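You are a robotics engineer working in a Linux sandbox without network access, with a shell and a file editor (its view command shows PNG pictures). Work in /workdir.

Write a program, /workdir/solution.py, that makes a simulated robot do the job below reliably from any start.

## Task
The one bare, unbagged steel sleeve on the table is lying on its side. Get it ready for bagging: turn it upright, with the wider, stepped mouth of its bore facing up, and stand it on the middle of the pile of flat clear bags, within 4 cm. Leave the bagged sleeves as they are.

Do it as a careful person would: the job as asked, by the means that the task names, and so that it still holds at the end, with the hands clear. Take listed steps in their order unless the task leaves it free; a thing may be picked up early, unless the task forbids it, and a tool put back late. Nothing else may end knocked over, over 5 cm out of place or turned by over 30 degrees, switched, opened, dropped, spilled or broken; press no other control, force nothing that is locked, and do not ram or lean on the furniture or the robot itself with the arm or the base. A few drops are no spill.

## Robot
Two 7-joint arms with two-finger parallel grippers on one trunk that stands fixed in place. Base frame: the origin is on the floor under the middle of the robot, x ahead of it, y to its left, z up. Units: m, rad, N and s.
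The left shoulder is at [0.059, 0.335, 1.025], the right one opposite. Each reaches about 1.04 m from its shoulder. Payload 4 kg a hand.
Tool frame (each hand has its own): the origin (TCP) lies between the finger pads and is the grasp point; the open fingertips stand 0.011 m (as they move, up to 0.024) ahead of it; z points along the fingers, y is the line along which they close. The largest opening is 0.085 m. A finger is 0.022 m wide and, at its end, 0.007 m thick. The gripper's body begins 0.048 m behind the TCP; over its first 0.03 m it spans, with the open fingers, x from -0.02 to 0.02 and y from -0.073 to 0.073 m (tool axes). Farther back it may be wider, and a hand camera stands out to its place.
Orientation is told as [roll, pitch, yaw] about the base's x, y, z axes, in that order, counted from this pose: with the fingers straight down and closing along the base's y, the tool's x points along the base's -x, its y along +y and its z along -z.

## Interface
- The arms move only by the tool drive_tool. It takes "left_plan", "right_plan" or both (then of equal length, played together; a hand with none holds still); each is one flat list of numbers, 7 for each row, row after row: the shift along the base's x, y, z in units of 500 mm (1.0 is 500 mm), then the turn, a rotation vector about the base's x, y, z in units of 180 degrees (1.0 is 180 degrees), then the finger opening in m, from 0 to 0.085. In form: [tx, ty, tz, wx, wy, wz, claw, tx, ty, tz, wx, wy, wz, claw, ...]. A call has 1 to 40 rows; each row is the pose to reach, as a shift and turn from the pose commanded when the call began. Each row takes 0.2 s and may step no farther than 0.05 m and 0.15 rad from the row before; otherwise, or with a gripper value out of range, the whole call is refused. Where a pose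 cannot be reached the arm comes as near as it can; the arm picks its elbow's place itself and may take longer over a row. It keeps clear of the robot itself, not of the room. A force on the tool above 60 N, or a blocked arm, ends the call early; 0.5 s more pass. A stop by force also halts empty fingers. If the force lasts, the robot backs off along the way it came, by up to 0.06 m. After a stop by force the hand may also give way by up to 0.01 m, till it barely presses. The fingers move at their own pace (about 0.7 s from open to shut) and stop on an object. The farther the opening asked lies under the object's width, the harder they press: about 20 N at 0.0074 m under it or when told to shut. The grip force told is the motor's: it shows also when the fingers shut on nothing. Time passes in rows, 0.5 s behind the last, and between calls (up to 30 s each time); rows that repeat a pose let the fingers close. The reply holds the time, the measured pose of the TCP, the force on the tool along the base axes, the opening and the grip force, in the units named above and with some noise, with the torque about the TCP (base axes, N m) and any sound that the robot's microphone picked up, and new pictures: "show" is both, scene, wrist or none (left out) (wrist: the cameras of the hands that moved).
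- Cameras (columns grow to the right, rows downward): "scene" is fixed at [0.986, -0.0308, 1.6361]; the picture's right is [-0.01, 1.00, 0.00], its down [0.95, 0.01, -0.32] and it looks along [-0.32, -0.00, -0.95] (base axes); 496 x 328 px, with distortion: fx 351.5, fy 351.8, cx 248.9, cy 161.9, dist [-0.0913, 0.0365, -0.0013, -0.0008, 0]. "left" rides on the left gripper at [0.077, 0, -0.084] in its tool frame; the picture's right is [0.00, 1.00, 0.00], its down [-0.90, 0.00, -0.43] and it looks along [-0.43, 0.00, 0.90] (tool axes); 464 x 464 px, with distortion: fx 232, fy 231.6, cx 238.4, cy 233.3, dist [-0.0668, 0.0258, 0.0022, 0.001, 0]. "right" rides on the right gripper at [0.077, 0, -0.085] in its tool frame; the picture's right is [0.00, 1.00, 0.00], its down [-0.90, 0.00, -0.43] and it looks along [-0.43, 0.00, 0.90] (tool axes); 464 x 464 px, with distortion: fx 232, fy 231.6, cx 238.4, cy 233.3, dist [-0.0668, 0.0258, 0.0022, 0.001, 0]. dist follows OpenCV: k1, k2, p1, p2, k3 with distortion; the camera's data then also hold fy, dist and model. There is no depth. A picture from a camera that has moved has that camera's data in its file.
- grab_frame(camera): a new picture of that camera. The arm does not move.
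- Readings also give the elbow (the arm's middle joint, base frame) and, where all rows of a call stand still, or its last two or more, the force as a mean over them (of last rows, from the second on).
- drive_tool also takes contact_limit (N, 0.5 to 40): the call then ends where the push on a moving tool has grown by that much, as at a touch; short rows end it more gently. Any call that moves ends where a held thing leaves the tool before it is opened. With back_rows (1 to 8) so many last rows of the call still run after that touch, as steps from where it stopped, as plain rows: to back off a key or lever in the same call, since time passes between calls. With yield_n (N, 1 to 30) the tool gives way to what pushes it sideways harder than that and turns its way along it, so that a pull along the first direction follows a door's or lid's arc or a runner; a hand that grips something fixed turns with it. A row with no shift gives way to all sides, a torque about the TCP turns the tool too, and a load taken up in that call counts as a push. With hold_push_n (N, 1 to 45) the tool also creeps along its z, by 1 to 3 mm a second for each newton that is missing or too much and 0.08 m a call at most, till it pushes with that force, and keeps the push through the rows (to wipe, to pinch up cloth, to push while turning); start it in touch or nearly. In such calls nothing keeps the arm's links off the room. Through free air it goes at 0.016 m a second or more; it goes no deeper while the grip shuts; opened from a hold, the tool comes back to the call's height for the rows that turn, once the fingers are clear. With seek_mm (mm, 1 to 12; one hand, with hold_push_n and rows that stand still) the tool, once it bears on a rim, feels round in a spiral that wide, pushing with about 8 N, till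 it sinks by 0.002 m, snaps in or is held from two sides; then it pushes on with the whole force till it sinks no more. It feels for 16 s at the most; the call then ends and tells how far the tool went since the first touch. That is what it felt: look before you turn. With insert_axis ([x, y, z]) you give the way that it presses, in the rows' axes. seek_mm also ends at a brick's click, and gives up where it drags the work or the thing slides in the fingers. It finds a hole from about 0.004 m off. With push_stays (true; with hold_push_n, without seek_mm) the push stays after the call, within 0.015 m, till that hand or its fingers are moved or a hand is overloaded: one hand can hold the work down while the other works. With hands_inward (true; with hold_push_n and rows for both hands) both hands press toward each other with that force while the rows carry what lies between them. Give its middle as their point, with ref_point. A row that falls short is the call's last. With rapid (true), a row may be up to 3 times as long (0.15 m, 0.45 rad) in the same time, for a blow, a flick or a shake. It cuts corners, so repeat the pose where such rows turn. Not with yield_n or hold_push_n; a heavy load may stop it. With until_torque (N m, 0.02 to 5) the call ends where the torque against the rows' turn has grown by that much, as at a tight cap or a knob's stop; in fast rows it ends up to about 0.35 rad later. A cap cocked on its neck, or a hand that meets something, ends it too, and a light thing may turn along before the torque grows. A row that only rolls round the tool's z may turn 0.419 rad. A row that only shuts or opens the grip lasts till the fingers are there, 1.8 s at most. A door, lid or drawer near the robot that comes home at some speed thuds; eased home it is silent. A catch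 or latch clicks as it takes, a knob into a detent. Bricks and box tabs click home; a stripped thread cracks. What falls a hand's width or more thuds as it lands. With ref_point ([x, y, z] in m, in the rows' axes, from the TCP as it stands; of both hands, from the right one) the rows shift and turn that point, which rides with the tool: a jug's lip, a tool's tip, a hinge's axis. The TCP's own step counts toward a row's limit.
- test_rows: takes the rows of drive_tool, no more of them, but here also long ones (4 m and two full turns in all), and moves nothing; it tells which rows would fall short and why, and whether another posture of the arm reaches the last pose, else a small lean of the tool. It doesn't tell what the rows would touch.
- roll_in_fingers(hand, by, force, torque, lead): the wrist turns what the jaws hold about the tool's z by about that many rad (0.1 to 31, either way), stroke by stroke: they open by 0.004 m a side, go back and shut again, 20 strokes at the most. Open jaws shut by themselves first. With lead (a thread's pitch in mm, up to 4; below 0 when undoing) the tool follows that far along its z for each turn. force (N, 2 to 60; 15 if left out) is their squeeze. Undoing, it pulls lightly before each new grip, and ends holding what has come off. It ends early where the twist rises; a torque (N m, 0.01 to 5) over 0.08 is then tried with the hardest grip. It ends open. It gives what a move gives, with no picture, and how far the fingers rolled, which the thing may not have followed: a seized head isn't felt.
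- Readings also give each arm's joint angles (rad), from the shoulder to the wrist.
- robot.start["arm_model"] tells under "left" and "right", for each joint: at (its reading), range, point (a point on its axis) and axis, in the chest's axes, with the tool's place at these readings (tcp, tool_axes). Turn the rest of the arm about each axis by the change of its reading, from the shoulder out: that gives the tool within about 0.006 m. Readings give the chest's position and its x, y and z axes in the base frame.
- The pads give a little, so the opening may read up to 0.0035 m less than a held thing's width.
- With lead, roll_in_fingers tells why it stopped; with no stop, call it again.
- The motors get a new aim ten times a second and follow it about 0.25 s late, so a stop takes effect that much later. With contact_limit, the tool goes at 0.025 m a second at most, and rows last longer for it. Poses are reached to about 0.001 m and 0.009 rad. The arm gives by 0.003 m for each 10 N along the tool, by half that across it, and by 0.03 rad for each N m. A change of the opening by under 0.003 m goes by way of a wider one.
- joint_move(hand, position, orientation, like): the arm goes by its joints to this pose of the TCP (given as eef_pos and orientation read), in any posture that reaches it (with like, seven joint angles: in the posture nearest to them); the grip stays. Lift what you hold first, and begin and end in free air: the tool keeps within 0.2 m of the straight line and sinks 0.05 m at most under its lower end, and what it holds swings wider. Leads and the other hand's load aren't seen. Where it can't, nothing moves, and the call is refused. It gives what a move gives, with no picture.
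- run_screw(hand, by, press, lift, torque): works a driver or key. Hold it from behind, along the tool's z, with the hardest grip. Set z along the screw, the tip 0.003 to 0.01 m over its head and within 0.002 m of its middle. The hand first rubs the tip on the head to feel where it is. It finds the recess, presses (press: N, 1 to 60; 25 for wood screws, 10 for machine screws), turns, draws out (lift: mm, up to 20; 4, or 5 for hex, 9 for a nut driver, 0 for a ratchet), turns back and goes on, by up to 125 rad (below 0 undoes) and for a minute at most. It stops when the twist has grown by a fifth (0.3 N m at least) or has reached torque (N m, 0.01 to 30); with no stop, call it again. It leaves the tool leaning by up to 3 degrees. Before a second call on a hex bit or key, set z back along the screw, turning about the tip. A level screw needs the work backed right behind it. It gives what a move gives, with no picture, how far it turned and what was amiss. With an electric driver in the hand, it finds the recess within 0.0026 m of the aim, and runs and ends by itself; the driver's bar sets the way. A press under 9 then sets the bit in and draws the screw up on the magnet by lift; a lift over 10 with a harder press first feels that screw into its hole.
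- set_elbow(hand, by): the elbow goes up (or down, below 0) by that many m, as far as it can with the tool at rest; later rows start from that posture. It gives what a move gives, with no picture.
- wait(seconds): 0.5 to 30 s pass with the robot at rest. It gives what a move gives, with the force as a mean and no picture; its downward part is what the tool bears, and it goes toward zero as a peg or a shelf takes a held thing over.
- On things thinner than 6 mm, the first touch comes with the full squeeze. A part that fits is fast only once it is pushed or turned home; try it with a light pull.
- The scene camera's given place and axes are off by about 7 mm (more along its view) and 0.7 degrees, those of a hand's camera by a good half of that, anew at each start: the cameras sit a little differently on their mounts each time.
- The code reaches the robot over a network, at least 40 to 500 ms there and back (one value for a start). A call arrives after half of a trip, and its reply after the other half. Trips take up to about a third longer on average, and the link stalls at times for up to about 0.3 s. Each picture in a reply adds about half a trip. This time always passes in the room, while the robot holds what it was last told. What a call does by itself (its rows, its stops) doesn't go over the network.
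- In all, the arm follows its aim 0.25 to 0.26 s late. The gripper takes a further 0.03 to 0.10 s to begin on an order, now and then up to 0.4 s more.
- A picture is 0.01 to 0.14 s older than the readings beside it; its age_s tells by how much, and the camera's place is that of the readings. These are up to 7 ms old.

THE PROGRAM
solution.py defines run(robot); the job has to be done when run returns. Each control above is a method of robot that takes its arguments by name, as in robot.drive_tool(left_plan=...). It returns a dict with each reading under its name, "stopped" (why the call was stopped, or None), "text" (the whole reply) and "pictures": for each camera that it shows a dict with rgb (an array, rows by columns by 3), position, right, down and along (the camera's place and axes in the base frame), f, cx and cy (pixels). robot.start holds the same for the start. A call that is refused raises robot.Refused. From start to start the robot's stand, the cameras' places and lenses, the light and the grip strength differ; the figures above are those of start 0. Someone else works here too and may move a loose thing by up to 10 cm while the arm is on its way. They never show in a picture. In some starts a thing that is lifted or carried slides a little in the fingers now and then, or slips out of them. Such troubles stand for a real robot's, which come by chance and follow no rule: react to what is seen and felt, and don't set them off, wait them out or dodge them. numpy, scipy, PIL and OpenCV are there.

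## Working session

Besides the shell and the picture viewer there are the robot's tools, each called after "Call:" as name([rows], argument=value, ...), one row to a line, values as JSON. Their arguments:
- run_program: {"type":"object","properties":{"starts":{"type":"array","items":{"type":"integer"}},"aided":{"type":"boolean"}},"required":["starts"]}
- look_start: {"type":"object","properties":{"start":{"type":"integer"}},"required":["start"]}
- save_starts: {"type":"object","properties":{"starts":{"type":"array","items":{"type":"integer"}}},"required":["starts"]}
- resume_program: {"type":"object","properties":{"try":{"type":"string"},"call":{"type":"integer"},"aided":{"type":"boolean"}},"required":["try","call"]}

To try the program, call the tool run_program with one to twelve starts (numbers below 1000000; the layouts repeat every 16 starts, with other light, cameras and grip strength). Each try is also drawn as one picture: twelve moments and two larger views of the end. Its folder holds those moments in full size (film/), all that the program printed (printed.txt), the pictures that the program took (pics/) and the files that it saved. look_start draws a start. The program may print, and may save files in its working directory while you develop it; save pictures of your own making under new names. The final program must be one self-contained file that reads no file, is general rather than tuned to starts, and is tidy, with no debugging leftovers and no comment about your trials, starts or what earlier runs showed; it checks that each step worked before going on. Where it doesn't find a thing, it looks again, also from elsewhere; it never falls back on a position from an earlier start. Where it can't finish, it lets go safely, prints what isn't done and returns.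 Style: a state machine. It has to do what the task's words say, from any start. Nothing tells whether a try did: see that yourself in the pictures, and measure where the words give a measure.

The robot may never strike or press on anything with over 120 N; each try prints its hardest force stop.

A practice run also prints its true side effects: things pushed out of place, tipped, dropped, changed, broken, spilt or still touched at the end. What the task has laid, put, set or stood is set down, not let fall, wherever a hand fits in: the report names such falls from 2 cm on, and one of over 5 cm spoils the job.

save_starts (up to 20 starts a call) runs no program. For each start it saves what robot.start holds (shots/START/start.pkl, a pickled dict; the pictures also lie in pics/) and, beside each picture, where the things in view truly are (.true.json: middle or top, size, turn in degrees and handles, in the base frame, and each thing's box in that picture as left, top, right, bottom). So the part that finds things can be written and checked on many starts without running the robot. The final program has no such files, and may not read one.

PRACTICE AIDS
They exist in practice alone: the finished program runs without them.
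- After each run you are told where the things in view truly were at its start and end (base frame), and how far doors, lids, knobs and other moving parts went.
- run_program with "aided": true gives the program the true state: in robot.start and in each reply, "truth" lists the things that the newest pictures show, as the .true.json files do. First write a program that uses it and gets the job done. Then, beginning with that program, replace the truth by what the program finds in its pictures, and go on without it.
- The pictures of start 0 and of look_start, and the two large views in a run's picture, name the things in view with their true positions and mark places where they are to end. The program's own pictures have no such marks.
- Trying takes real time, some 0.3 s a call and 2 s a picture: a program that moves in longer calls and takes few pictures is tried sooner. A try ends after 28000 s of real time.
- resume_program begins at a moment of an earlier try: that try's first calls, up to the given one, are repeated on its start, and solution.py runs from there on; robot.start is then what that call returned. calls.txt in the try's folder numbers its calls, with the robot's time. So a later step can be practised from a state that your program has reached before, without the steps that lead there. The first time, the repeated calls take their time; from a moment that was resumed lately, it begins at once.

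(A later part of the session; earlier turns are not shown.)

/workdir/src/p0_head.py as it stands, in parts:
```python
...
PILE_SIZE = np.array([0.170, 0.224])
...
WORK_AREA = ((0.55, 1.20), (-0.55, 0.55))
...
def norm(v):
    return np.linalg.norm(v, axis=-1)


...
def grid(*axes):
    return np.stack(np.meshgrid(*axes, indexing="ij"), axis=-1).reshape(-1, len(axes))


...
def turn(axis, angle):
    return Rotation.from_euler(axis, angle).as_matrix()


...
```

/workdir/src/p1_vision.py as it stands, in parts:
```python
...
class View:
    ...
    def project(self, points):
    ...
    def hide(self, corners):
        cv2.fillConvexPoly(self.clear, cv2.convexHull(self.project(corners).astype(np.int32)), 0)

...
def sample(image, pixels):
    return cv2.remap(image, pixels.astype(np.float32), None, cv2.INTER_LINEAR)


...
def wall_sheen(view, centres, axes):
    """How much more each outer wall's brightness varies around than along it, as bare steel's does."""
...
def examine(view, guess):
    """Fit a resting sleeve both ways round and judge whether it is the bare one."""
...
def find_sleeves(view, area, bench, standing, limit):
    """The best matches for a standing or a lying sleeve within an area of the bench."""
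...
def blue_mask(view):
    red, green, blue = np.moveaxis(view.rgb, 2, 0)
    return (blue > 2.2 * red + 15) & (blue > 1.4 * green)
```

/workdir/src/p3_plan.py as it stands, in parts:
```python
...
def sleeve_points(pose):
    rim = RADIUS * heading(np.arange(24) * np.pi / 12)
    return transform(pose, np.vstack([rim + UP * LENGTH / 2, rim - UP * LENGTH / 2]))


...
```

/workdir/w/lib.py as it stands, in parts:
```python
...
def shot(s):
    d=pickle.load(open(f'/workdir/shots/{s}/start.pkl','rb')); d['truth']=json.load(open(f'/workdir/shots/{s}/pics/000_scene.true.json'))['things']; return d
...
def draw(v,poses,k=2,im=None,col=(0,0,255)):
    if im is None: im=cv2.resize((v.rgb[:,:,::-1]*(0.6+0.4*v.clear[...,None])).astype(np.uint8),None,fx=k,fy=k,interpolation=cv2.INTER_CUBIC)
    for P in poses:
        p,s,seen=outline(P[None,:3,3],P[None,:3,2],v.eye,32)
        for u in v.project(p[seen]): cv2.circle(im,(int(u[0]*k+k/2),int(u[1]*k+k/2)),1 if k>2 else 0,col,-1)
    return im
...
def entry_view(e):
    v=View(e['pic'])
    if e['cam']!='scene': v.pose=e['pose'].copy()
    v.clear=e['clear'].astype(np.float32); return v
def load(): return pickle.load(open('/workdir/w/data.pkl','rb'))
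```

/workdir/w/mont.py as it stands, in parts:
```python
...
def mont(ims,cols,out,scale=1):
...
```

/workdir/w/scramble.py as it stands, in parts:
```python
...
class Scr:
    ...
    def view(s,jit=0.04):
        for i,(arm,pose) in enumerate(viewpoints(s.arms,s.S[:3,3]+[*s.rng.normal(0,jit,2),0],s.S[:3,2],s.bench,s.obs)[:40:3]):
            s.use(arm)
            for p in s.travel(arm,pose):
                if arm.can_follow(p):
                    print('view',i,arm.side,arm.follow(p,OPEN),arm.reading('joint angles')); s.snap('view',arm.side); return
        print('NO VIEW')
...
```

```bash
cd /workdir && cat w/lib.py w/mkdata.py w/cands.py w/mont.py w/base.py; ls runs | head -80
```

```text
import sys,glob,pickle,json,time
sys.path.insert(0,'/workdir/w')
from mont import mont
exec(''.join(open(f).read() for f in sorted(glob.glob('/workdir/src/p[0-9]_*.py'))))
np.set_printoptions(precision=3,suppress=True,linewidth=200)
def tool_of(r,h): return make_pose(turn('xyz',r[h+'_orientation'])@FINGERS_DOWN,r[h+'_eef_pos'])
def shot(s):
    d=pickle.load(open(f'/workdir/shots/{s}/start.pkl','rb')); d['truth']=json.load(open(f'/workdir/shots/{s}/pics/000_scene.true.json'))['things']; return d
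def tr(r,name='bare steel sleeve'):
    l=[x for x in r['truth'] if x['name']==name]; return l[0] if l else None
def hview(r,h,off):
    v=View(r['pictures'][h]);t=tool_of(r,h);v.pose=shifted(v.pose,t[:3,:3]@off)
    B=hand_boxes(r[h+'_opening'])
    for b in B[:1]+B[5:]: v.hide(transform(t,grid(*b)))
    return v
def draw(v,poses,k=2,im=None,col=(0,0,255)):
    if im is None: im=cv2.resize((v.rgb[:,:,::-1]*(0.6+0.4*v.clear[...,None])).astype(np.uint8),None,fx=k,fy=k,interpolation=cv2.INTER_CUBIC)
    for P in poses:
        p,s,seen=outline(P[None,:3,3],P[None,:3,2],v.eye,32)
        for u in v.project(p[seen]): cv2.circle(im,(int(u[0]*k+k/2),int(u[1]*k+k/2)),1 if k>2 else 0,col,-1)
    return im
class Fake:
    def __init__(s,start): s.start=start; s.pic=None
    def grab_frame(s,camera): return {'pictures':{camera:s.pic}}
def entry_view(e):
    v=View(e['pic'])
    if e['cam']!='scene': v.pose=e['pose'].copy()
    v.clear=e['clear'].astype(np.float32); return v
def load(): return pickle.load(open('/workdir/w/data.pkl','rb'))
from lib import *
D=[]
def add(name,tag,cam,pic,S,arms,f,replies,pile,**k):
    for a,r in zip(arms,replies): a.reply=r
    tool=None
    if cam=='scene':
        v=View(pic)
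        for a in arms: a.hide_in(v)
    else:
        f.pic=pic; v,tool=arms[cam=='right'].look()
    D.append(dict(name=name,tag=tag,cam=cam,pic=pic,S=S,pose=v.pose,clear=v.clear.astype(bool),tool=tool,pile=pile,**k))
def setup(d):
    f=Fake(d); c=np.array(tr(d)['centre']); return f,[Arm(f,h) for h in('left','right')],sleeve_pose(c,heading(np.radians(167.))),c+[0.004,0.029,-0.034]
for s in range(36):
    d=shot(s); f,arms,S,pile=setup(d); add(f's{s}','start','scene',d['pictures']['scene'],S,arms,f,[d,d],pile)
    if s<12:
        L=pickle.load(open(f'../runs/004_start{s}/log.pkl','rb'))
        for k,tag in ((0,'view'),(1,'pre'),(9,'back'),(10,'view'),(6,'held'),(4,'held')):
            r=L[k];S=sleeve_pose(np.array(tr(r)['centre']),UP if k>5 else heading(np.radians(167.)))
            add(f'n{s}_{k}',tag,'left',r['pictures']['left'],S,arms,f,[r,r],pile,grip=(make_pose(turn('y',np.radians(130))),0.068,0.085))
for p in ['../runs/005_start17']+sorted(glob.glob('../runs/006_*')):
    d,L=pickle.load(open(p+'/log.pkl','rb')); f,arms,S,pile=setup(d)
    for k,e in enumerate(L): add(f'r{p[-2:]}_{k}',e['tag'],e['cam'],e['pic'],e['S'],arms,f,e['replies'],pile,grip=e.get('grip'),t=tr(e))
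for e in D:
    if e['name'].startswith('r21_') and int(e['name'][4:])>=2: e['S']=sleeve_pose(e['S'][:3,3],-e['S'][:3,2])
D=[e for e in D if e['name'] not in('r21_1',)]
pickle.dump(D,open('data.pkl','wb'))
import collections; print(collections.Counter((e['tag'],int(round(e['S'][2,2]))) for e in D))
ims=[]
for tag,n in(('scene',24),('view',48)):
  for e in [e for e in D if e['tag']==tag and e['name'][0]=='r'][:n]:
    v=entry_view(e);u=v.project(e['S'][:3,3]);h=int(0.055*v.pixels_per_metre(e['S'][:3,3]))
    im=cv2.resize(cv2.getRectSubPix(np.ascontiguousarray(e['pic']['rgb'][:,:,::-1]),(2*h,2*h),(float(u[0]),float(u[1]))),(130,130),interpolation=cv2.INTER_CUBIC)
    cv2.putText(im,e['name']+' %.1f'%(unit(v.eye-e['S'][:3,3])@e['S'][:3,2]),(2,10),0,0.38,(0,0,255));ims.append(im)
mont(ims,12,'m.png')
from lib import *
from multiprocessing import Pool
cv2.setNumThreads(1)
D=[e for e in load() if e['tag'] in('start','scene','view','pre','back')]
def work(i):
    e=D[i];v=entry_view(e);c=e['S'][:3,3];sc=e['cam']=='scene'
    area=WORK_AREA if sc else [(x-0.2,x+0.2) for x in c[:2]] if e['tag']=='view' else [(x-0.08,x+0.08) for x in c[:2]]
    t=time.process_time();F=[f for st in(False,True) for f in find_sleeves(v,area,0.767,st,4,not sc)]
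    return [tuple(f) for f in F],time.process_time()-t
R=Pool(2).map(work,range(len(D)))
pickle.dump({e['name']:r[0] for e,r in zip(D,R)},open('cands.pkl','wb')); print(np.mean([r[1] for r in R]))
import sys,cv2,numpy as np
def mont(ims,cols,out,scale=1):
    h=max(i.shape[0] for i in ims);w=max(i.shape[1] for i in ims)
    rows=(len(ims)+cols-1)//cols
    M=np.zeros((rows*h,cols*w,3),np.uint8)
    for k,i in enumerate(ims):
        if i.ndim==2: i=np.dstack([i]*3)
        M[k//cols*h:k//cols*h+i.shape[0],k%cols*w:k%cols*w+i.shape[1]]=i
    if scale!=1: M=cv2.resize(M,None,fx=scale,fy=scale,interpolation=cv2.INTER_CUBIC if scale>1 else cv2.INTER_AREA)
    cv2.imwrite(out,M)
if __name__=='__main__':
    mont([cv2.imread(f) for f in sys.argv[3:]],int(sys.argv[1]),'/workdir/w/m.png',float(sys.argv[2]))
import numpy as np, cv2, pickle
from scipy.spatial.transform import Rotation as Rot
R0=np.diag([-1.,1,-1])
def pose_of(r,h):
    return np.array(r[h+'_eef_pos'],float), Rot.from_euler('xyz',r[h+'_orientation']).as_matrix()@R0
def tool(az,tilt,roll=0):
    return Rot.from_euler('z',az,degrees=True).as_matrix()@Rot.from_euler('y',-tilt,degrees=True).as_matrix()@R0@Rot.from_euler('z',roll,degrees=True).as_matrix()
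class B:
    def __init__(s,robot):
        s.r=robot; s.last=robot.start; s.log=[]
    def go(s,h,p,R,g,show='none',step=0.04,ang=0.13,**kw):
        p0,Ra=pose_of(s.last,h)
        dp=np.array(p)-p0; w=Rot.from_matrix(R@Ra.T).as_rotvec()
        n=max(1,int(np.ceil(max(np.linalg.norm(dp)/step,np.linalg.norm(w)/ang))))
        rows=[]
        for i in list(range(1,n+1))+[n]*(2 if n<38 else 0):
            rows+=list(dp*i/n/0.5)+list(w*i/n/np.pi)+[g]
        if show!='none': kw['show']=show
        s.last=s.r.drive_tool(**{h+'_plan':[float(x) for x in rows]},**kw)
        p1,R1=pose_of(s.last,h)
        print(h,'go err',np.round(p1-p,4),round(Rot.from_matrix(R@R1.T).magnitude(),3),s.last['stopped'],s.last[h+'_joint angles'],s.last[h+'_ft_force'],s.last[h+'_moment'],s.last[h+'_opening'],s.last[h+'_finger_force'],s.last['time_s'])
        if show!='none': s.log.append(s.last)
        return s.last
    def save(s):
        pickle.dump(s.log,open('log.pkl','wb'))
002_start0
003_start2
004_start0
004_start1
004_start10
004_start11
004_start2
004_start3
004_start4
004_start5
004_start6
004_start7
004_start8
004_start9
005_start16
005_start17
006_start16
006_start18
006_start19
006_start20
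006_start21
006_start22
006_start23
006_start24
```

```bash
cd /workdir/w && export OMP_NUM_THREADS=1 && sed -i 's/find_sleeves(v,area,0.767,st,4,not sc)/find_sleeves(v,area,0.767,st,4)/' cands.py && time python3 cands.py && cat > ev.py <<'EOF'
from lib import *
D={e['name']:e for e in load()}; C=pickle.load(open('cands.pkl','rb'))
import collections
st=collections.defaultdict(list)
for n,F in C.items():
    e=D[n];S=e['S'];sc=e['cam']=='scene'
    ok=lambda f: norm((f[3][:3,3]-S[:3,3])[:2])<(0.04 if sc else 0.02) and abs(f[3][:3,2]@S[:3,2])>0.9
    T=[f for f in F if ok(f)];X=[f for f in F if not ok(f)]
    t=max(T,key=lambda f:f[0]) if T else None; x=max(X,key=lambda f:f[0]) if X else None
    key=(e['tag'],int(round(S[2,2])))
    if t is None or (x is not None and x[0]>t[0]-0.05): print('WEAK',n,key,t and np.round(t[:2],2),x and (np.round(x[:2],2),x[3][:3,3],x[3][:3,2]),S[:3,3])
    if t is not None:
        if t[2] and t[3][:3,2]@S[:3,2]<0: print('MOUTH WRONG',n)
        st[key].append((t[0],t[1],x[0] if x else 0,t[2],norm((t[3]-S)[:2,3]),abs((t[3]-S)[2,3]),np.degrees(np.arccos(min(1,abs(t[3][:3,2]@S[:3,2]))))))
for k,v in sorted(st.items()):
    v=np.array(v,float); print(k,len(v),'bare min %.2f med %.2f out min %.2f false max %.2f known %.2f xy med %.4f max %.4f z med %.4f max %.4f ang max %.1f'%(v[:,0].min(),np.median(v[:,0]),v[:,1].min(),v[:,2].max(),v[:,3].mean(),np.median(v[:,4]),v[:,4].max(),np.median(v[:,5]),v[:,5].max(),v[:,6].max()))
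EOF
python3 ev.py
```

```text
2.3234620120441773
WEAK r17_17 ('scene', -1) [0.62 0.48] (array([0.59, 0.44]), array([ 1.114, -0.284,  0.784]), array([-0., -0., -1.])) [0.841 0.038 0.786]
WEAK r17_18 ('scene', -1) [0.63 0.49] (array([0.6 , 0.45]), array([ 1.115, -0.283,  0.784]), array([-0., -0., -1.])) [0.841 0.038 0.786]
WEAK r17_22 ('view', 0) None (array([0.5 , 0.36], dtype=float32), array([0.674, 0.171, 0.82 ]), array([-0.984,  0.176,  0.   ])) [0.803 0.018 0.801]
WEAK r19_14 ('scene', -1) [0.19 0.34] (array([0.53, 0.45], dtype=float32), array([ 0.803, -0.497,  0.801]), array([-0.998, -0.064,  0.   ])) [ 0.817 -0.031  0.785]
WEAK r21_14 ('scene', 0) None (array([0.51, 0.36]), array([ 1.057, -0.314,  0.784]), array([-0., -0., -1.])) [ 0.756 -0.168  0.799]
WEAK r21_15 ('scene', 0) None (array([0.51, 0.36]), array([ 1.057, -0.314,  0.784]), array([-0., -0., -1.])) [ 0.756 -0.168  0.799]
WEAK r22_9 ('scene', 0) [0.69 0.44] (array([0.65, 0.53], dtype=float32), array([ 0.797, -0.479,  0.801]), array([ 1.   , -0.031,  0.   ])) [ 0.875 -0.106  0.799]
WEAK r22_23 ('scene', -1) [0.57 0.72] (array([0.63, 0.54], dtype=float32), array([ 0.798, -0.48 ,  0.801]), array([ 0.993, -0.115,  0.   ])) [ 0.82  -0.08   0.784]
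WEAK r23_12 ('scene', -1) [0.31 0.46] (array([0.55, 0.44], dtype=float32), array([ 0.806, -0.437,  0.801]), array([ 0.998, -0.069,  0.   ])) [0.84  0.027 0.786]
WEAK r23_30 ('scene', 1) [0.49 0.54] (array([0.56, 0.45], dtype=float32), array([ 0.806, -0.437,  0.801]), array([ 0.996, -0.085,  0.   ])) [ 0.831 -0.033  0.784]
WEAK r23_31 ('scene', 1) [0.48 0.53] (array([0.56, 0.45], dtype=float32), array([ 0.806, -0.437,  0.801]), array([ 0.998, -0.063,  0.   ])) [ 0.831 -0.033  0.784]
('back', -1) 5 bare min 0.83 med 0.83 out min 0.68 false max 0.35 known 1.00 xy med 0.0006 max 0.0030 z med 0.0011 max 0.0041 ang max 0.0
('back', 0) 36 bare min 0.57 med 0.74 out min 0.36 false max 0.61 known 0.50 xy med 0.0024 max 0.0176 z med 0.0010 max 0.0033 ang max 10.1
('back', 1) 14 bare min 0.81 med 0.91 out min 0.66 false max 0.51 known 1.00 xy med 0.0012 max 0.0022 z med 0.0022 max 0.0036 ang max 0.0
('pre', -1) 3 bare min 0.88 med 0.91 out min 0.73 false max 0.40 known 1.00 xy med 0.0009 max 0.0017 z med 0.0023 max 0.0036 ang max 0.0
('pre', 0) 52 bare min 0.65 med 0.78 out min 0.43 false max 0.61 known 0.63 xy med 0.0015 max 0.0073 z med 0.0008 max 0.0087 ang max 4.0
('scene', -1) 7 bare min 0.19 med 0.62 out min 0.34 false max 0.63 known 0.00 xy med 0.0107 max 0.0150 z med 0.0015 max 0.0015 ang max 0.0
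('scene', 0) 24 bare min 0.69 med 0.77 out min 0.41 false max 0.67 known 0.00 xy med 0.0090 max 0.0127 z med 0.0010 max 0.0020 ang max 3.5
('scene', 1) 3 bare min 0.48 med 0.49 out min 0.53 false max 0.60 known 0.00 xy med 0.0132 max 0.0132 z med 0.0005 max 0.0015 ang max 0.0
('start', 0) 36 bare min 0.76 med 0.83 out min 0.50 false max 0.68 known 0.00 xy med 0.0088 max 0.0177 z med 0.0010 max 0.0010 ang max 1.8
('view', -1) 5 bare min 0.67 med 0.69 out min 0.52 false max 0.38 known 1.00 xy med 0.0016 max 0.0028 z med 0.0008 max 0.0029 ang max 0.0
('view', 0) 47 bare min 0.52 med 0.73 out min 0.33 false max 0.49 known 1.00 xy med 0.0016 max 0.0065 z med 0.0010 max 0.0125 ang max 4.1
('view', 1) 14 bare min 0.71 med 0.79 out min 0.56 false max 0.46 known 1.00 xy med 0.0023 max 0.0056 z med 0.0041 max 0.0054 ang max 0.0
real	5m9.817s
user	9m4.689s
sys	0m35.259s
```

```bash
cd /workdir/w && export OMP_NUM_THREADS=1 && cat > t1.py <<'EOF'
from lib import *
D={e['name']:e for e in load()}; C=pickle.load(open('cands.pkl','rb'))
ims=[]
low=[]
for n,F in C.items():
    e=D[n];S=e['S']
    if e['tag']=='view':
        T=[f for f in F if norm((f[3][:3,3]-S[:3,3])[:2])<0.02 and abs(f[3][:3,2]@S[:3,2])>0.9]
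        low.append((max([f[0] for f in T]+[0]),n))
low.sort(); print(low[:12])
for n in ['r21_14']+[n for _,n in low[:5]]:
    e=D[n];v=entry_view(e); s=examine(v,e['S']); print(n,s[:3],(s.pose-e['S'])[:3,3],wall_sheen(v,s.pose[None,:3,3],s.pose[None,:3,2]))
    ims.append(draw(v,[s.pose],1))
mont(ims,3,'m.png')
EOF
python3 t1.py
```

```text
[(0, 'r17_22'), (np.float32(0.52491826), 'r17_7'), (np.float32(0.57603157), 'r21_13'), (np.float32(0.6159882), 'n10_0'), (np.float32(0.63104564), 'r24_3'), (np.float32(0.6431857), 'r19_4'), (np.float32(0.6478247), 'r16_22'), (np.float32(0.6556156), 'n11_0'), (np.float32(0.66249096), 'r20_3'), (np.float64(0.6676591277122498), 'r20_25'), (np.float64(0.6887783646583557), 'r22_22'), (np.float64(0.6915452718734741), 'r17_16')]
r21_14 (np.float32(0.6482904), np.float32(0.3682904), np.False_) [-0.001  0.004  0.   ] [7.238]
r17_22 (np.float32(0.13573684), np.float32(0.13220708), np.False_) [ 0.009  0.017 -0.011] [0.088]
r17_7 (np.float32(0.52352685), np.float32(0.43469763), np.True_) [-0.001 -0.003  0.   ] [2.221]
r21_13 (np.float32(0.69577765), np.float32(0.41577768), np.True_) [-0.     0.001 -0.001] [7.375]
n10_0 (np.float32(0.62075937), np.float32(0.40842223), np.True_) [-0.    -0.001 -0.002] [5.308]
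r24_3 (np.float32(0.6307973), np.float32(0.5884623), np.True_) [-0.002 -0.001  0.002] [1.058]
```

View /workdir/w/m.png

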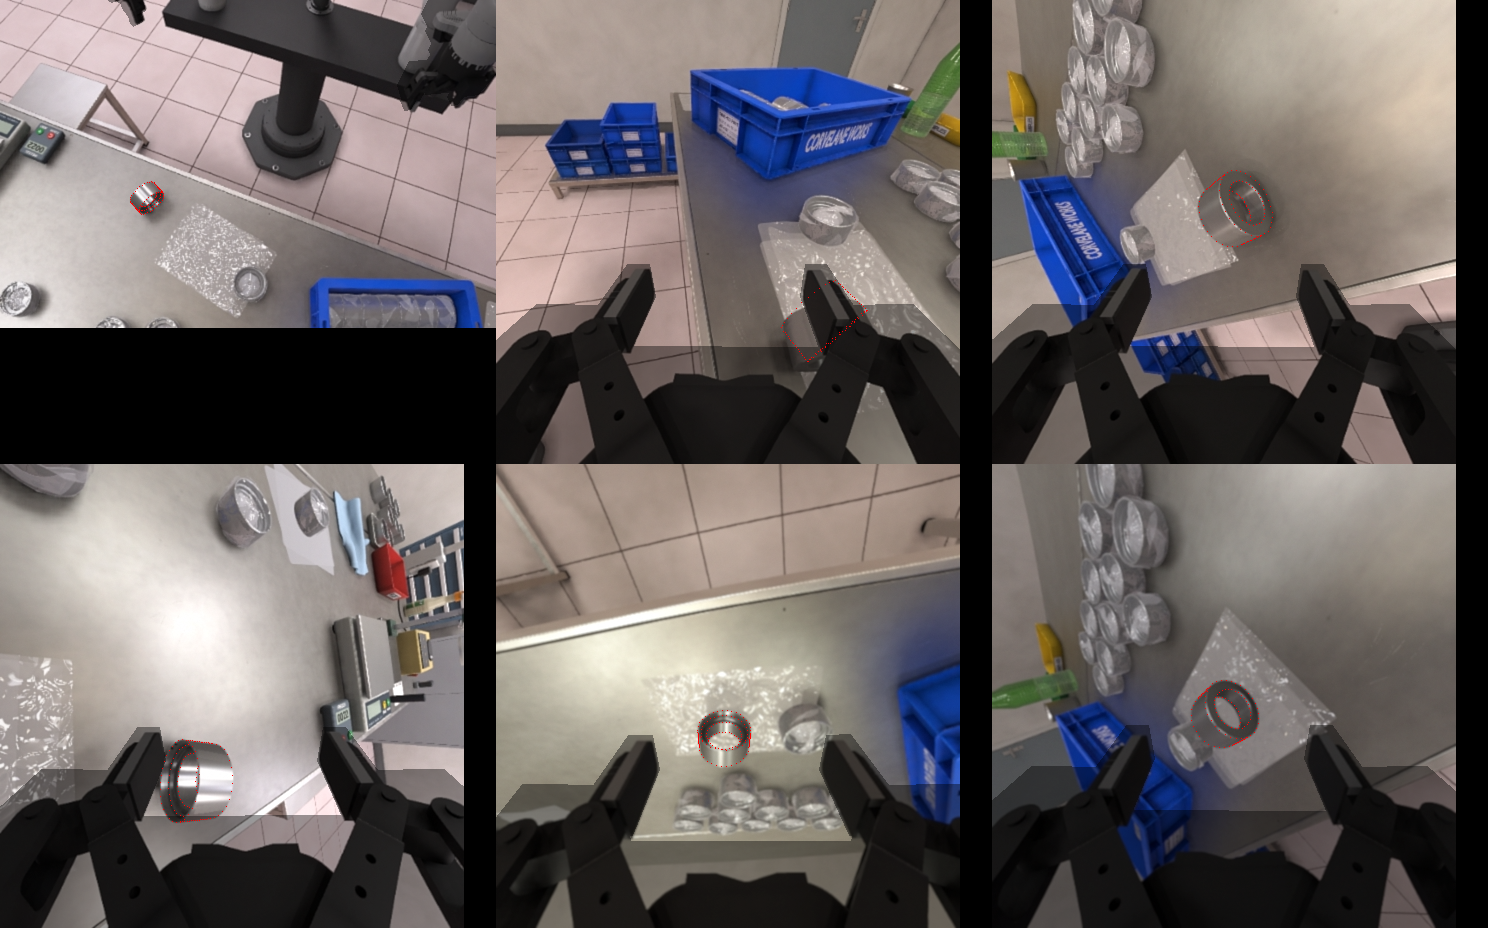

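```bash
cd /workdir/w && export OMP_NUM_THREADS=1 && cat > pf.py <<'EOF'
from lib import *
CELL=0.002
def bench_map(view, area, bench):
    xs,ys=[np.arange(low, high, CELL) for low, high in area]
    pixels=view.project(grid(xs,ys,[bench]).reshape(len(xs),len(ys),3))
    return np.log(sample(cv2.GaussianBlur(view.rgb,(0,0),0.5),pixels)+10), sample(view.clear*~blue_mask(view),pixels)>0.99
def feats(view,area,bench):
    L,ok=bench_map(view,area,bench)
    g=L.mean(2)
    sp=np.abs(g-cv2.GaussianBlur(g,(0,0),1.5))
    ch=L@np.array([0.4,-1,0.6],np.float32)
    lo=cv2.morphologyEx(g,cv2.MORPH_OPEN,np.ones((7,7)))
    big=cv2.medianBlur((lo*40).astype(np.uint8),61)/40.
    return L,ok,sp,ch,lo-big
if __name__=='__main__':
    D={e['name']:e for e in load()}
    ims=[]
    for n in ['s0','s3','s10','s14','s22','n0_0','n3_0','n10_0','n5_10','r24_3']:
        e=D[n];v=entry_view(e);c=e['pile']
        L,ok,sp,ch,rel=feats(v,[(c[0]-0.17,c[0]+0.27),(c[1]-0.22,c[1]+0.22)],0.767)
        f=lambda a:(np.clip(a,0,1)*255*ok).astype(np.uint8)
        ims+=[(np.exp(L)-10)[...,::-1].astype(np.uint8),f(cv2.GaussianBlur(np.minimum(sp/0.04,1),(0,0),1)),f((ch-np.median(ch[ok]))*8+.5),f(rel*2+.5)]
    mont(ims,8,'m.png',0.9)
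EOF
python3 pf.py
```

```text
(no output)
```

View /workdir/w/m.png

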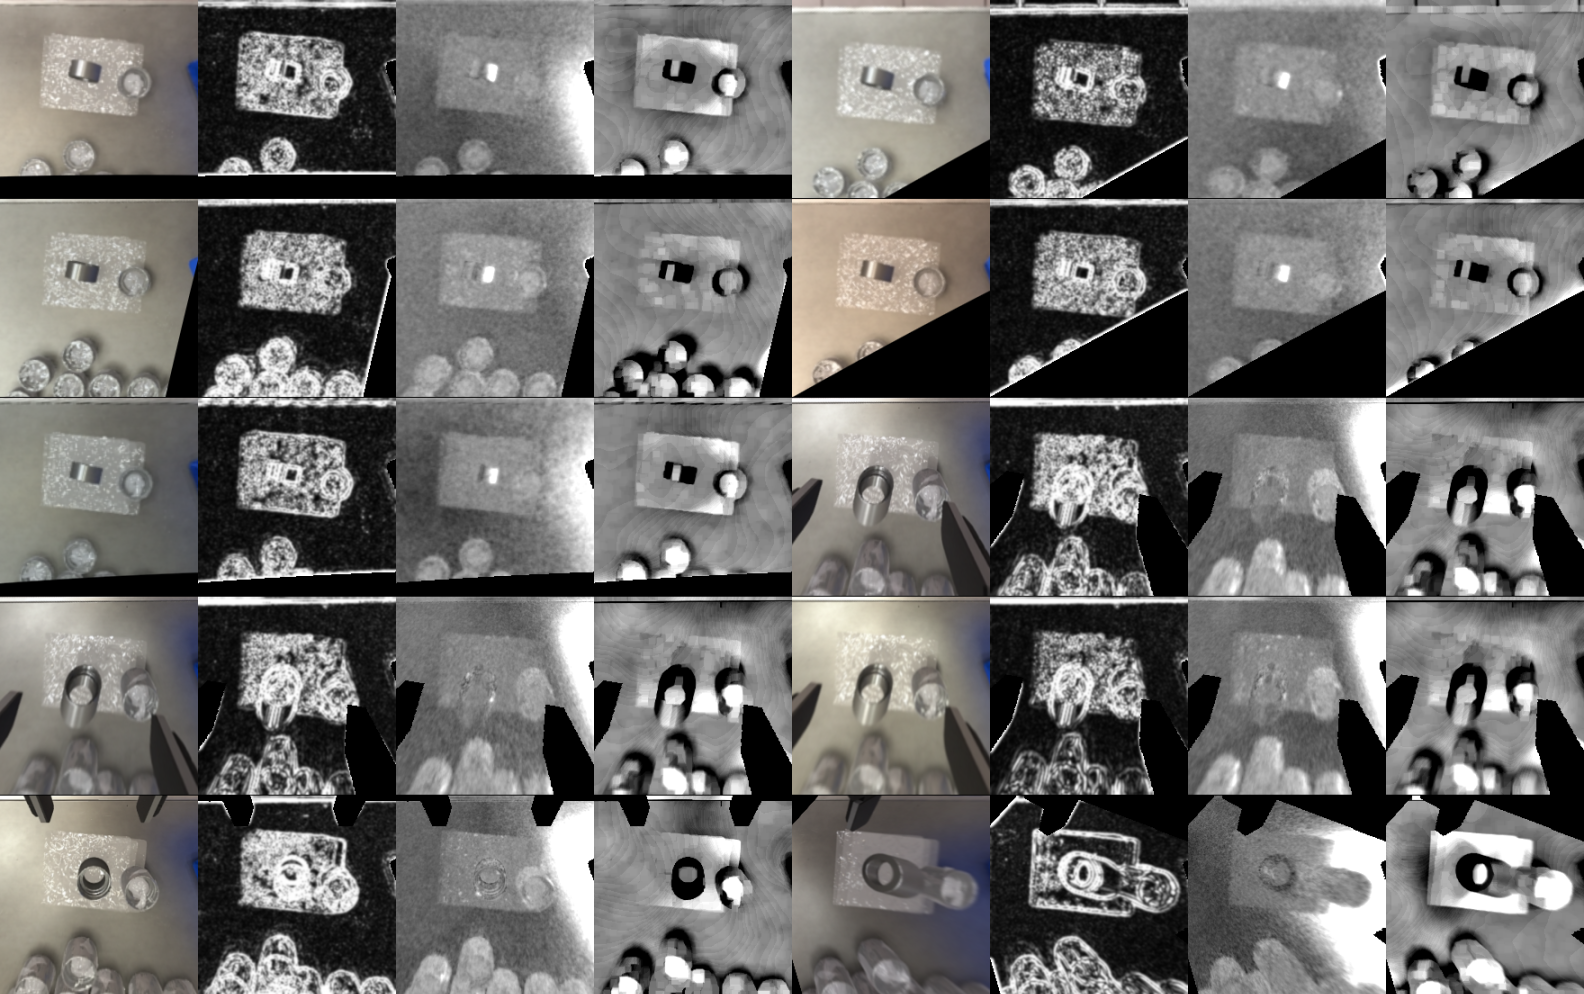

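```bash
cd /workdir && export OMP_NUM_THREADS=1 && cat > src/p2_things.py <<'EOF'
def find_pile(view, area, bench):
    """The score and middle of the best pile-sized rectangle of crinkled film on the smooth bench."""
    cell, band = 0.002, 5
    middle = np.mean(area, axis=1)
    reach = (norm(np.ptp(area, axis=1)) + norm(PILE_SIZE)) / 2
    steps = np.arange(-reach, reach, cell)
    plane = grid(steps, steps, [0]).reshape(len(steps), len(steps), 3)
    pixels = view.project(plane + [*middle, bench])
    shade = np.log(sample(cv2.GaussianBlur(view.grey, (0, 0), 0.5), pixels) + 10)
    seen = cv2.erode(np.floor(sample(view.clear * ~blue_mask(view), pixels)), np.ones((7, 7)))
    texture = np.minimum(np.abs(shade - cv2.GaussianBlur(shade, (0, 0), 1.5)) / 0.03, 1) * seen
    best = (0.0, None)
    for yaw in np.radians(np.arange(0, 180, 3)):
        offsets = (plane @ turn("z", yaw).T)[..., :2]
        turned = sample(np.dstack([texture, seen]), (offsets[..., ::-1] + reach) / cell)
        sides = []
        for axis, (depth, width) in enumerate(np.int32([PILE_SIZE / cell, PILE_SIZE[::-1] / cell])):
            strip = cv2.blur(turned, (band, width) if axis else (width, band))
            strip[..., 0] /= strip[..., 1] + 1e-3
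            for way in (-1, 1):
                inner, outer = (np.roll(strip, way * (depth // 2 + k), axis) for k in (-2, 4))
                visible = np.minimum(inner[..., 1], outer[..., 1])
                sides.append((inner[..., 0] - outer[..., 0]) * np.minimum(2 * visible, 1))
        score = np.tensordot([0.3, 0.35, 0.25, 0.1], np.sort(sides, axis=0), 1)
        score *= (np.abs(offsets) <= np.ptp(area, axis=1) / 2).all(axis=2)
        if score.max() > best[0]:
            best = (score.max(), middle + offsets.reshape(-1, 2)[score.argmax()])
    return best


EOF
cd w && cat > pe.py <<'EOF'
from lib import *
from multiprocessing import Pool
cv2.setNumThreads(1)
D=[e for e in load() if e['tag'] in('start','scene','view','pre','back')]
def work(i):
    e=D[i];v=entry_view(e);c=e['pile'];sc=e['cam']=='scene'
    if not sc: v.hide(sleeve_points(e['S']))
    area=WORK_AREA if sc and i%4==0 else [(x-0.13,x+0.13) for x in c[:2]]
    t=time.process_time();s,p=find_pile(v,area,0.767)
    return s,(p-c[:2] if p is not None else np.ones(2)),time.process_time()-t
R=Pool(2).map(work,range(len(D)))
for tag in('start','scene','view','pre','back'):
    r=[(e['name'],*x) for e,x in zip(D,R) if e['tag']==tag]
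    good=[x for x in r if norm(x[2]-[-0.002,-0.011])<(0.025 if tag in('start','scene') else 0.012)];bad=[x for x in r if x[0] not in [g[0] for g in good]]
    print(tag,len(good),len(bad),'time',np.max([x[3] for x in r]).round(1),np.min([x[3] for x in r]).round(1),'good',np.percentile([x[1] for x in good],[0,10,50]),'mean',np.mean([x[2] for x in good],0),np.std([x[2] for x in good],0))
    print('   bad',[(x[0],round(float(x[1]),2),x[2].round(3).tolist()) for x in sorted(bad,key=lambda x:-x[1])[:5]])
EOF
time python3 pe.py
```

```text
start 28 8 time 5.5 0.6 good [0.283 0.313 0.361] mean [-0.001 -0.011] [0.007 0.007]
   bad [('s0', 0.58, [-0.264, 0.463]), ('s32', 0.57, [-0.27, 0.417]), ('s20', 0.43, [-0.244, -0.379]), ('s12', 0.41, [-0.25, 0.037]), ('s4', 0.39, [-0.272, -0.434])]
scene 32 4 time 4.6 0.5 good [0.31  0.315 0.357] mean [-0.003 -0.012] [0.005 0.006]
   bad [('r23_12', 0.37, [-0.222, -0.005]), ('r23_17', 0.37, [-0.222, -0.005]), ('r16_1', 0.37, [-0.266, 0.451]), ('r19_23', 0.33, [-0.264, 0.339])]
view 55 12 time 0.7 0.6 good [0.176 0.214 0.309] mean [-0.001 -0.012] [0.003 0.004]
   bad [('r23_3', 0.33, [0.001, 0.006]), ('n1_0', 0.31, [0.001, 0.002]), ('r23_7', 0.31, [0.003, 0.022]), ('n10_0', 0.29, [0.001, 0.002]), ('n6_0', 0.28, [0.003, 0.002])]
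pre 50 5 time 0.7 0.6 good [0.171 0.186 0.256] mean [-0.    -0.012] [0.004 0.004]
   bad [('r19_19', 0.29, [0.002, 0.022]), ('r24_10', 0.15, [-0.027, -0.12]), ('r18_15', 0.14, [-0.061, -0.089]), ('r23_18', 0.13, [0.115, -0.061]), ('r19_10', 0.12, [-0.031, -0.033])]
back 45 10 time 0.8 0.6 good [0.169 0.209 0.274] mean [-0.001 -0.012] [0.002 0.004]
   bad [('r19_21', 0.22, [-0.011, 0.116]), ('r19_7', 0.21, [0.02, -0.046]), ('r17_6', 0.21, [-0.026, -0.045]), ('r20_24', 0.2, [-0.032, -0.043]), ('r23_28', 0.18, [-0.022, -0.042])]
real	1m53.651s
user	3m38.510s
sys	0m2.720s
```

```bash
cd /workdir && export OMP_NUM_THREADS=1 && cat > src/p2_things.py <<'EOF'
def find_pile(view, area, bench):
    """The score and middle of the best pile-sized rectangle of crinkled film on the smooth bench."""
    cell, band = 0.0025, 4
    middle = np.mean(area, axis=1)
    reach = (norm(np.ptp(area, axis=1)) + norm(PILE_SIZE)) / 2
    steps = np.arange(-reach, reach, cell)
    plane = grid(steps, steps, [0]).reshape(len(steps), len(steps), 3)
    pixels = view.project(plane + [*middle, bench])
    seen = cv2.erode(np.floor(sample(view.clear * ~blue_mask(view), pixels)), np.ones((7, 7)))
    if not seen.any():
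        return 0.0, None
    shade = np.log(sample(cv2.GaussianBlur(view.grey, (0, 0), 0.5), pixels) + 10)
    rough = cv2.GaussianBlur(np.abs(shade - cv2.GaussianBlur(shade, (0, 0), 1.2)), (0, 0), 0.8)
    grain = np.percentile(rough[seen > 0], 25) + 0.001
    texture = np.clip(rough / grain / 1.5 - 1, 0, 1).astype(np.float32) * seen
    size = np.int32(PILE_SIZE / cell)
    best = (0.0, None)
    for yaw in np.radians(np.arange(0, 180, 3)):
        offsets = (plane @ turn("z", yaw).T)[..., :2]
        turned = sample(np.dstack([texture, seen]), (offsets[..., ::-1] + reach) / cell)
        sides = []
        for axis, (depth, width) in enumerate((size, size[::-1])):
            strip = cv2.blur(turned, (band, width) if axis else (width, band))
            strip[..., 0] /= strip[..., 1] + 1e-3
            for way in (-1, 1):
                inner, outer = (np.roll(strip, way * (depth // 2 + k), axis) for k in (-1, band))
                visible = np.minimum(inner[..., 1], outer[..., 1])
                sides.append((inner[..., 0] - outer[..., 0]) * np.sqrt(np.abs(visible)))
        inside = cv2.blur(turned, tuple(size[::-1] - 2 * band))
        score = np.mean(sides, axis=0) * np.minimum(inside[..., 0] / (inside[..., 1] + 1e-3) / 0.7, 1)
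        score *= (np.abs(offsets) <= np.ptp(area, axis=1) / 2).all(axis=2)
        if score.max() > best[0]:
            best = (score.max(), middle + offsets.reshape(-1, 2)[score.argmax()])
    return best


EOF
cd w && sed -i "s/if not sc: v.hide(sleeve_points(e\['S'\]))/if not sc: v.hide(sleeve_points(e['S'])); v.hide(sleeve_points(sleeve_pose(c+[0.019,0.08,0.019],UP)))/" pe.py && time python3 pe.py
```

```text
start 36 0 time 1.8 0.2 good [0.503 0.594 0.643] mean [-0.003 -0.016] [0.007 0.008]
   bad []
scene 36 0 time 1.6 0.2 good [0.483 0.556 0.629] mean [-0.003 -0.016] [0.007 0.007]
   bad []
view 63 4 time 0.3 0.2 good [0.181 0.385 0.523] mean [-0.002 -0.013] [0.003 0.003]
   bad [('r22_8', 0.38, [-0.005, -0.023]), ('r16_17', 0.36, [-0.005, -0.023]), ('r18_8', 0.26, [-0.006, -0.033]), ('r21_13', 0.24, [-0.013, -0.016])]
pre 52 3 time 0.3 0.2 good [0.111 0.321 0.423] mean [-0.003 -0.015] [0.003 0.004]
   bad [('r23_18', 0.3, [-0.027, -0.032]), ('r24_10', 0.26, [-0.033, -0.114]), ('r19_10', 0.23, [-0.032, -0.035])]
back 49 6 time 0.3 0.2 good [0.236 0.29  0.45 ] mean [-0.003 -0.014] [0.003 0.004]
   bad [('r20_2', 0.43, [0.001, -0.023]), ('r21_12', 0.39, [-0.035, -0.03]), ('r16_21', 0.33, [-0.032, -0.036]), ('r23_15', 0.29, [-0.027, -0.032]), ('r19_21', 0.27, [-0.005, -0.078])]
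real	0m43.857s
user	1m22.179s
sys	0m0.799s
```

```bash
cd /workdir && export OMP_NUM_THREADS=1 && python3 - <<'EOF'
s=open('src/p2_things.py').read()
s=s.replace("cell, band = 0.0025, 4","cell, band = 0.0025, 5").replace("size = np.int32(PILE_SIZE / cell)","size = np.int32(PILE_SIZE / cell) | 1").replace("for k in (-1, band))","for k in (-2, 4))")
open('src/p2_things.py','w').write(s)
EOF
cd w && python3 pe.py && cat > be.py <<'EOF'
from lib import *
from multiprocessing import Pool
cv2.setNumThreads(1)
D=[e for e in load() if e['tag'] in('start','view')]
def work(i):
    e=D[i];v=entry_view(e);c=e['pile'];sc=e['cam']=='scene'
    S=examine(v,e['S']).pose
    v.hide(sleeve_points(S))
    return [(f.outline,f.bareness,f.pose) for f in find_sleeves(v,[(c[0]-0.15,c[0]+0.25),(c[1]-0.2,c[1]+0.2)],0.767,True,10)]
R=Pool(2).map(work,range(len(D)))
pickle.dump(R,open('bag.pkl','wb'))
for tag in ('start','view'):
    a=[];b=[];x=[]
    for e,r in zip(D,R):
        if e['tag']!=tag: continue
        c=e['pile']
        for l,off in((a,[0.019,0.08]),(b,[0.179,-0.041])):
            m=[(f[0],*(f[2][:3,3]-c-[*off,0.0175])) for f in r if norm(f[2][:2,3]-c[:2]-off)<0.03]
            l.append(max(m) if m else (0,0,0,0))
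        x.append(max([f[0] for f in r if f[2][0,3]<c[0]+0.13 and norm(f[2][:2,3]-c[:2]-[0.019,0.08])>0.055]+[0]))
    for l in(a,b):
        l=np.array(l,float);print(tag,np.percentile(l[:,0],[0,5,10,25,50]),l[l[:,0]>0,1:].mean(0),l[l[:,0]>0,1:].std(0))
    print('false',np.percentile(x,[50,75,90,95,100]))
ims=[]
for k in range(0,len(D),len(D)//8)[:8]:
    v=entry_view(D[k]); im=draw(v,[f[2] for f in R[k] if f[0]>0.25],1)
    for f in R[k]:
        if f[0]>0.25: cv2.putText(im,'%d'%(f[0]*100),tuple(v.project(f[2][:3,3]).astype(int).tolist()),0,0.4,(0,255,0))
    ims.append(im)
mont(ims,4,'m.png')
EOF
time python3 be.py
```

```text
start 36 0 time 2.3 0.3 good [0.503 0.586 0.626] mean [-0.002 -0.016] [0.008 0.007]
   bad []
scene 36 0 time 2.2 0.2 good [0.465 0.546 0.613] mean [-0.001 -0.016] [0.007 0.008]
   bad []
view 65 2 time 0.3 0.2 good [0.151 0.349 0.517] mean [-0.001 -0.013] [0.003 0.005]
   bad [('r16_9', 0.4, [-0.007, -0.023]), ('r18_8', 0.27, [-0.002, -0.033])]
pre 49 6 time 0.3 0.2 good [0.103 0.304 0.407] mean [-0.001 -0.014] [0.002 0.006]
   bad [('r22_5', 0.48, [-0.004, -0.023]), ('n11_1', 0.44, [0.001, -0.023]), ('r20_0', 0.42, [-0.004, -0.023]), ('r23_18', 0.3, [-0.024, -0.035]), ('r24_10', 0.26, [-0.029, -0.119])]
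back 47 8 time 0.3 0.2 good [0.204 0.283 0.443] mean [-0.002 -0.013] [0.003 0.005]
   bad [('r20_2', 0.43, [0.001, -0.023]), ('r20_24', 0.39, [-0.03, -0.039]), ('r21_12', 0.39, [-0.033, -0.033]), ('r16_21', 0.33, [-0.03, -0.039]), ('r23_15', 0.29, [-0.024, -0.035])]
start [0.275 0.318 0.329 0.412 0.44 ] [-0.    -0.002 -0.001] [0.007 0.007 0.   ]
start [0.    0.142 0.199 0.299 0.338] [-0.003  0.    -0.001] [0.008 0.008 0.   ]
false [0.125 0.14  0.159 0.171 0.175]
view [0.    0.    0.208 0.331 0.397] [-0.001 -0.     0.001] [0.002 0.003 0.002]
view [0.    0.    0.192 0.323 0.367] [-0.005 -0.002 -0.   ] [0.009 0.004 0.008]
false [0.118 0.159 0.183 0.201 0.228]
real	0m35.058s
user	1m0.662s
sys	0m1.816s
```

View /workdir/w/m.png

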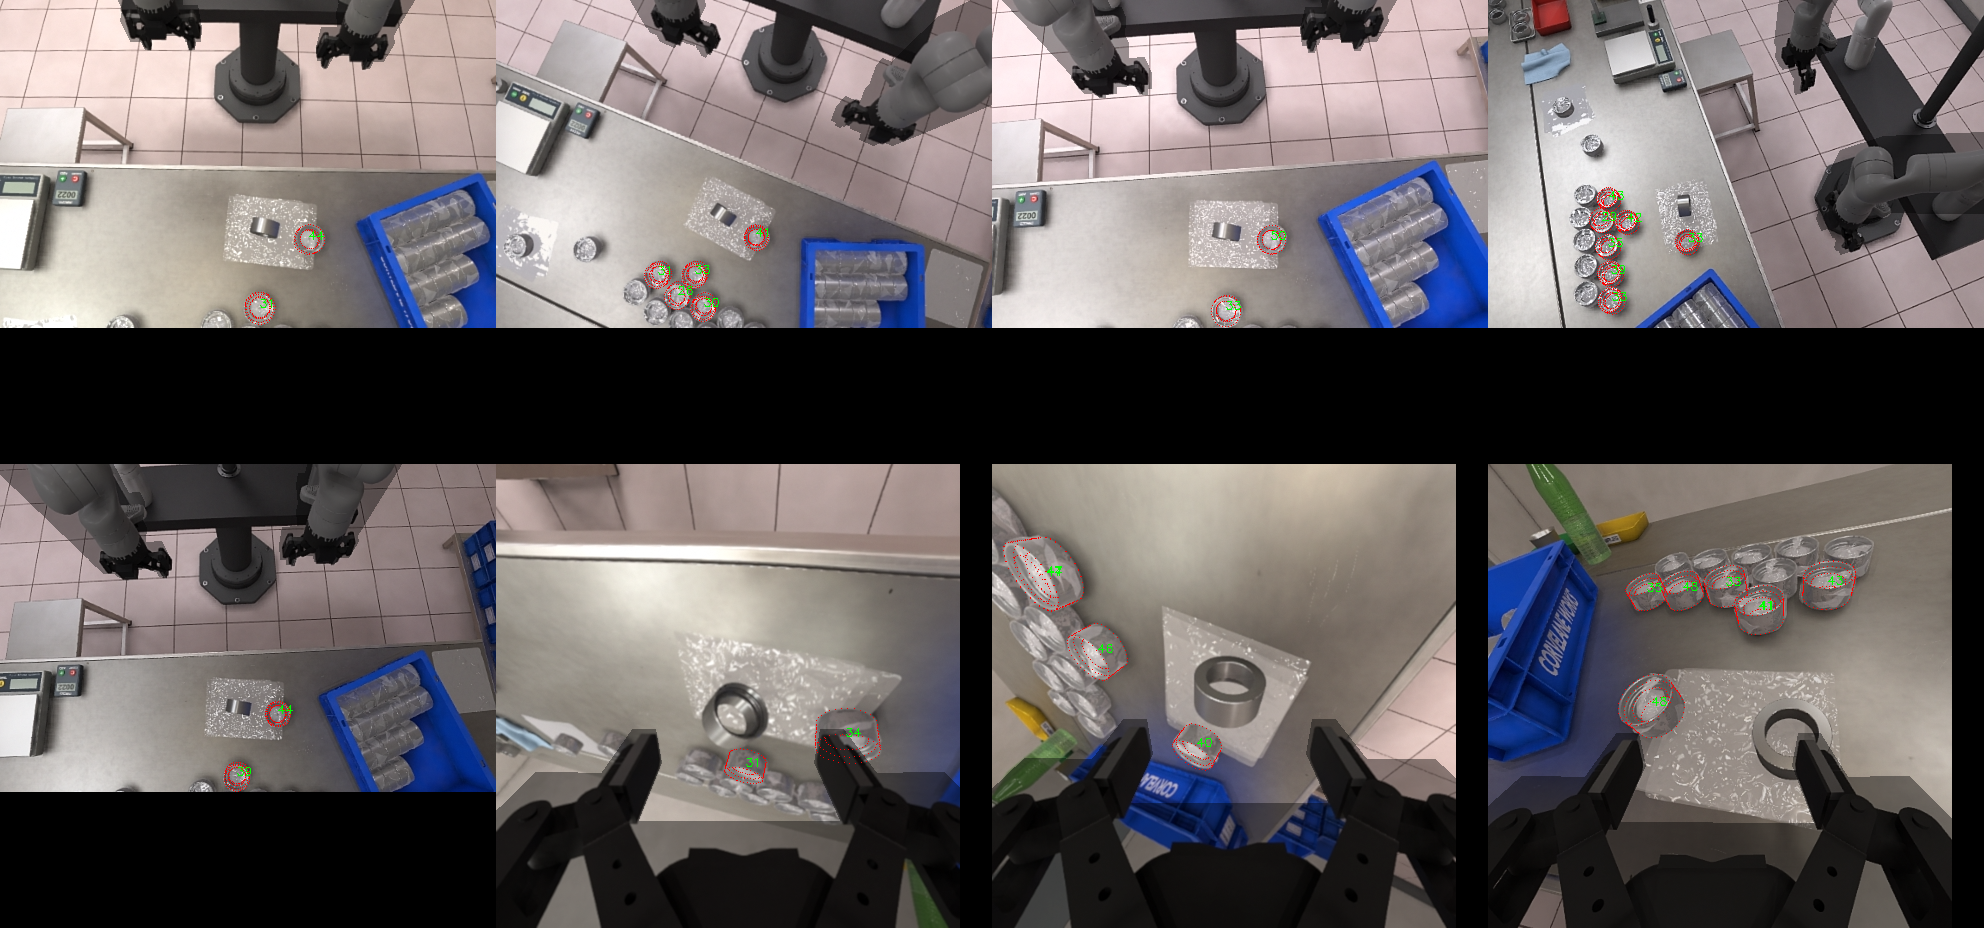

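```bash
cd /workdir/w && export OMP_NUM_THREADS=1 && cat > t1.py <<'EOF'
from lib import *
for s in range(8):
    print([x for x in shot(s)['truth'] if 'pile' in x['name'] or 'bags' in x['name']][:1])
D={e['name']:e for e in load()}
ims=[]
for n in ['r24_3','r17_7','n5_10','r16_9','r22_5','n11_1']:
    e=D[n];v=entry_view(e);c=e['pile']
    st=np.arange(-0.15,0.15,0.0006);P=grid(st,st,[0]).reshape(len(st),len(st),3)@turn('z',np.radians(-6)).T+[*c[:2],0.767]
    im=sample(v.rgb,v.project(P));m=np.median(im);im=np.clip((im-m)*2.5+128,0,255)[...,::-1].astype(np.uint8).copy()
    for k in range(-14,15,2):
        u=int(250+k*0.01/0.0006);cv2.line(im,(u,0),(u,8 if k else 30),(0,0,255));cv2.line(im,(0,u),(8 if k else 30,u),(0,0,255))
    cv2.circle(im,(250,250),int(0.04/0.0006),(0,255,0))
    ims.append(im)
mont(ims,3,'m.png')
EOF
python3 t1.py
```

```text
[{'name': 'pile of clear bags', 'top': [0.872, 0.038, 0.768], 'size': [0.25, 0.17], 'yaw': -96.0}]
[{'name': 'pile of clear bags', 'top': [0.872, 0.088, 0.768], 'size': [0.25, 0.17], 'yaw': -96.0}]
[{'name': 'pile of clear bags', 'top': [0.822, 0.038, 0.768], 'size': [0.25, 0.17], 'yaw': -96.0}]
[{'name': 'pile of clear bags', 'top': [0.872, 0.038, 0.768], 'size': [0.25, 0.17], 'yaw': -96.0}]
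[{'name': 'pile of clear bags', 'top': [0.872, 0.088, 0.768], 'size': [0.25, 0.17], 'yaw': -96.0}]
[{'name': 'pile of clear bags', 'top': [0.822, 0.038, 0.768], 'size': [0.25, 0.17], 'yaw': -96.0}]
[{'name': 'pile of clear bags', 'top': [0.872, 0.038, 0.768], 'size': [0.25, 0.17], 'yaw': -96.0}]
[{'name': 'pile of clear bags', 'top': [0.872, 0.088, 0.768], 'size': [0.25, 0.17], 'yaw': -96.0}]
```

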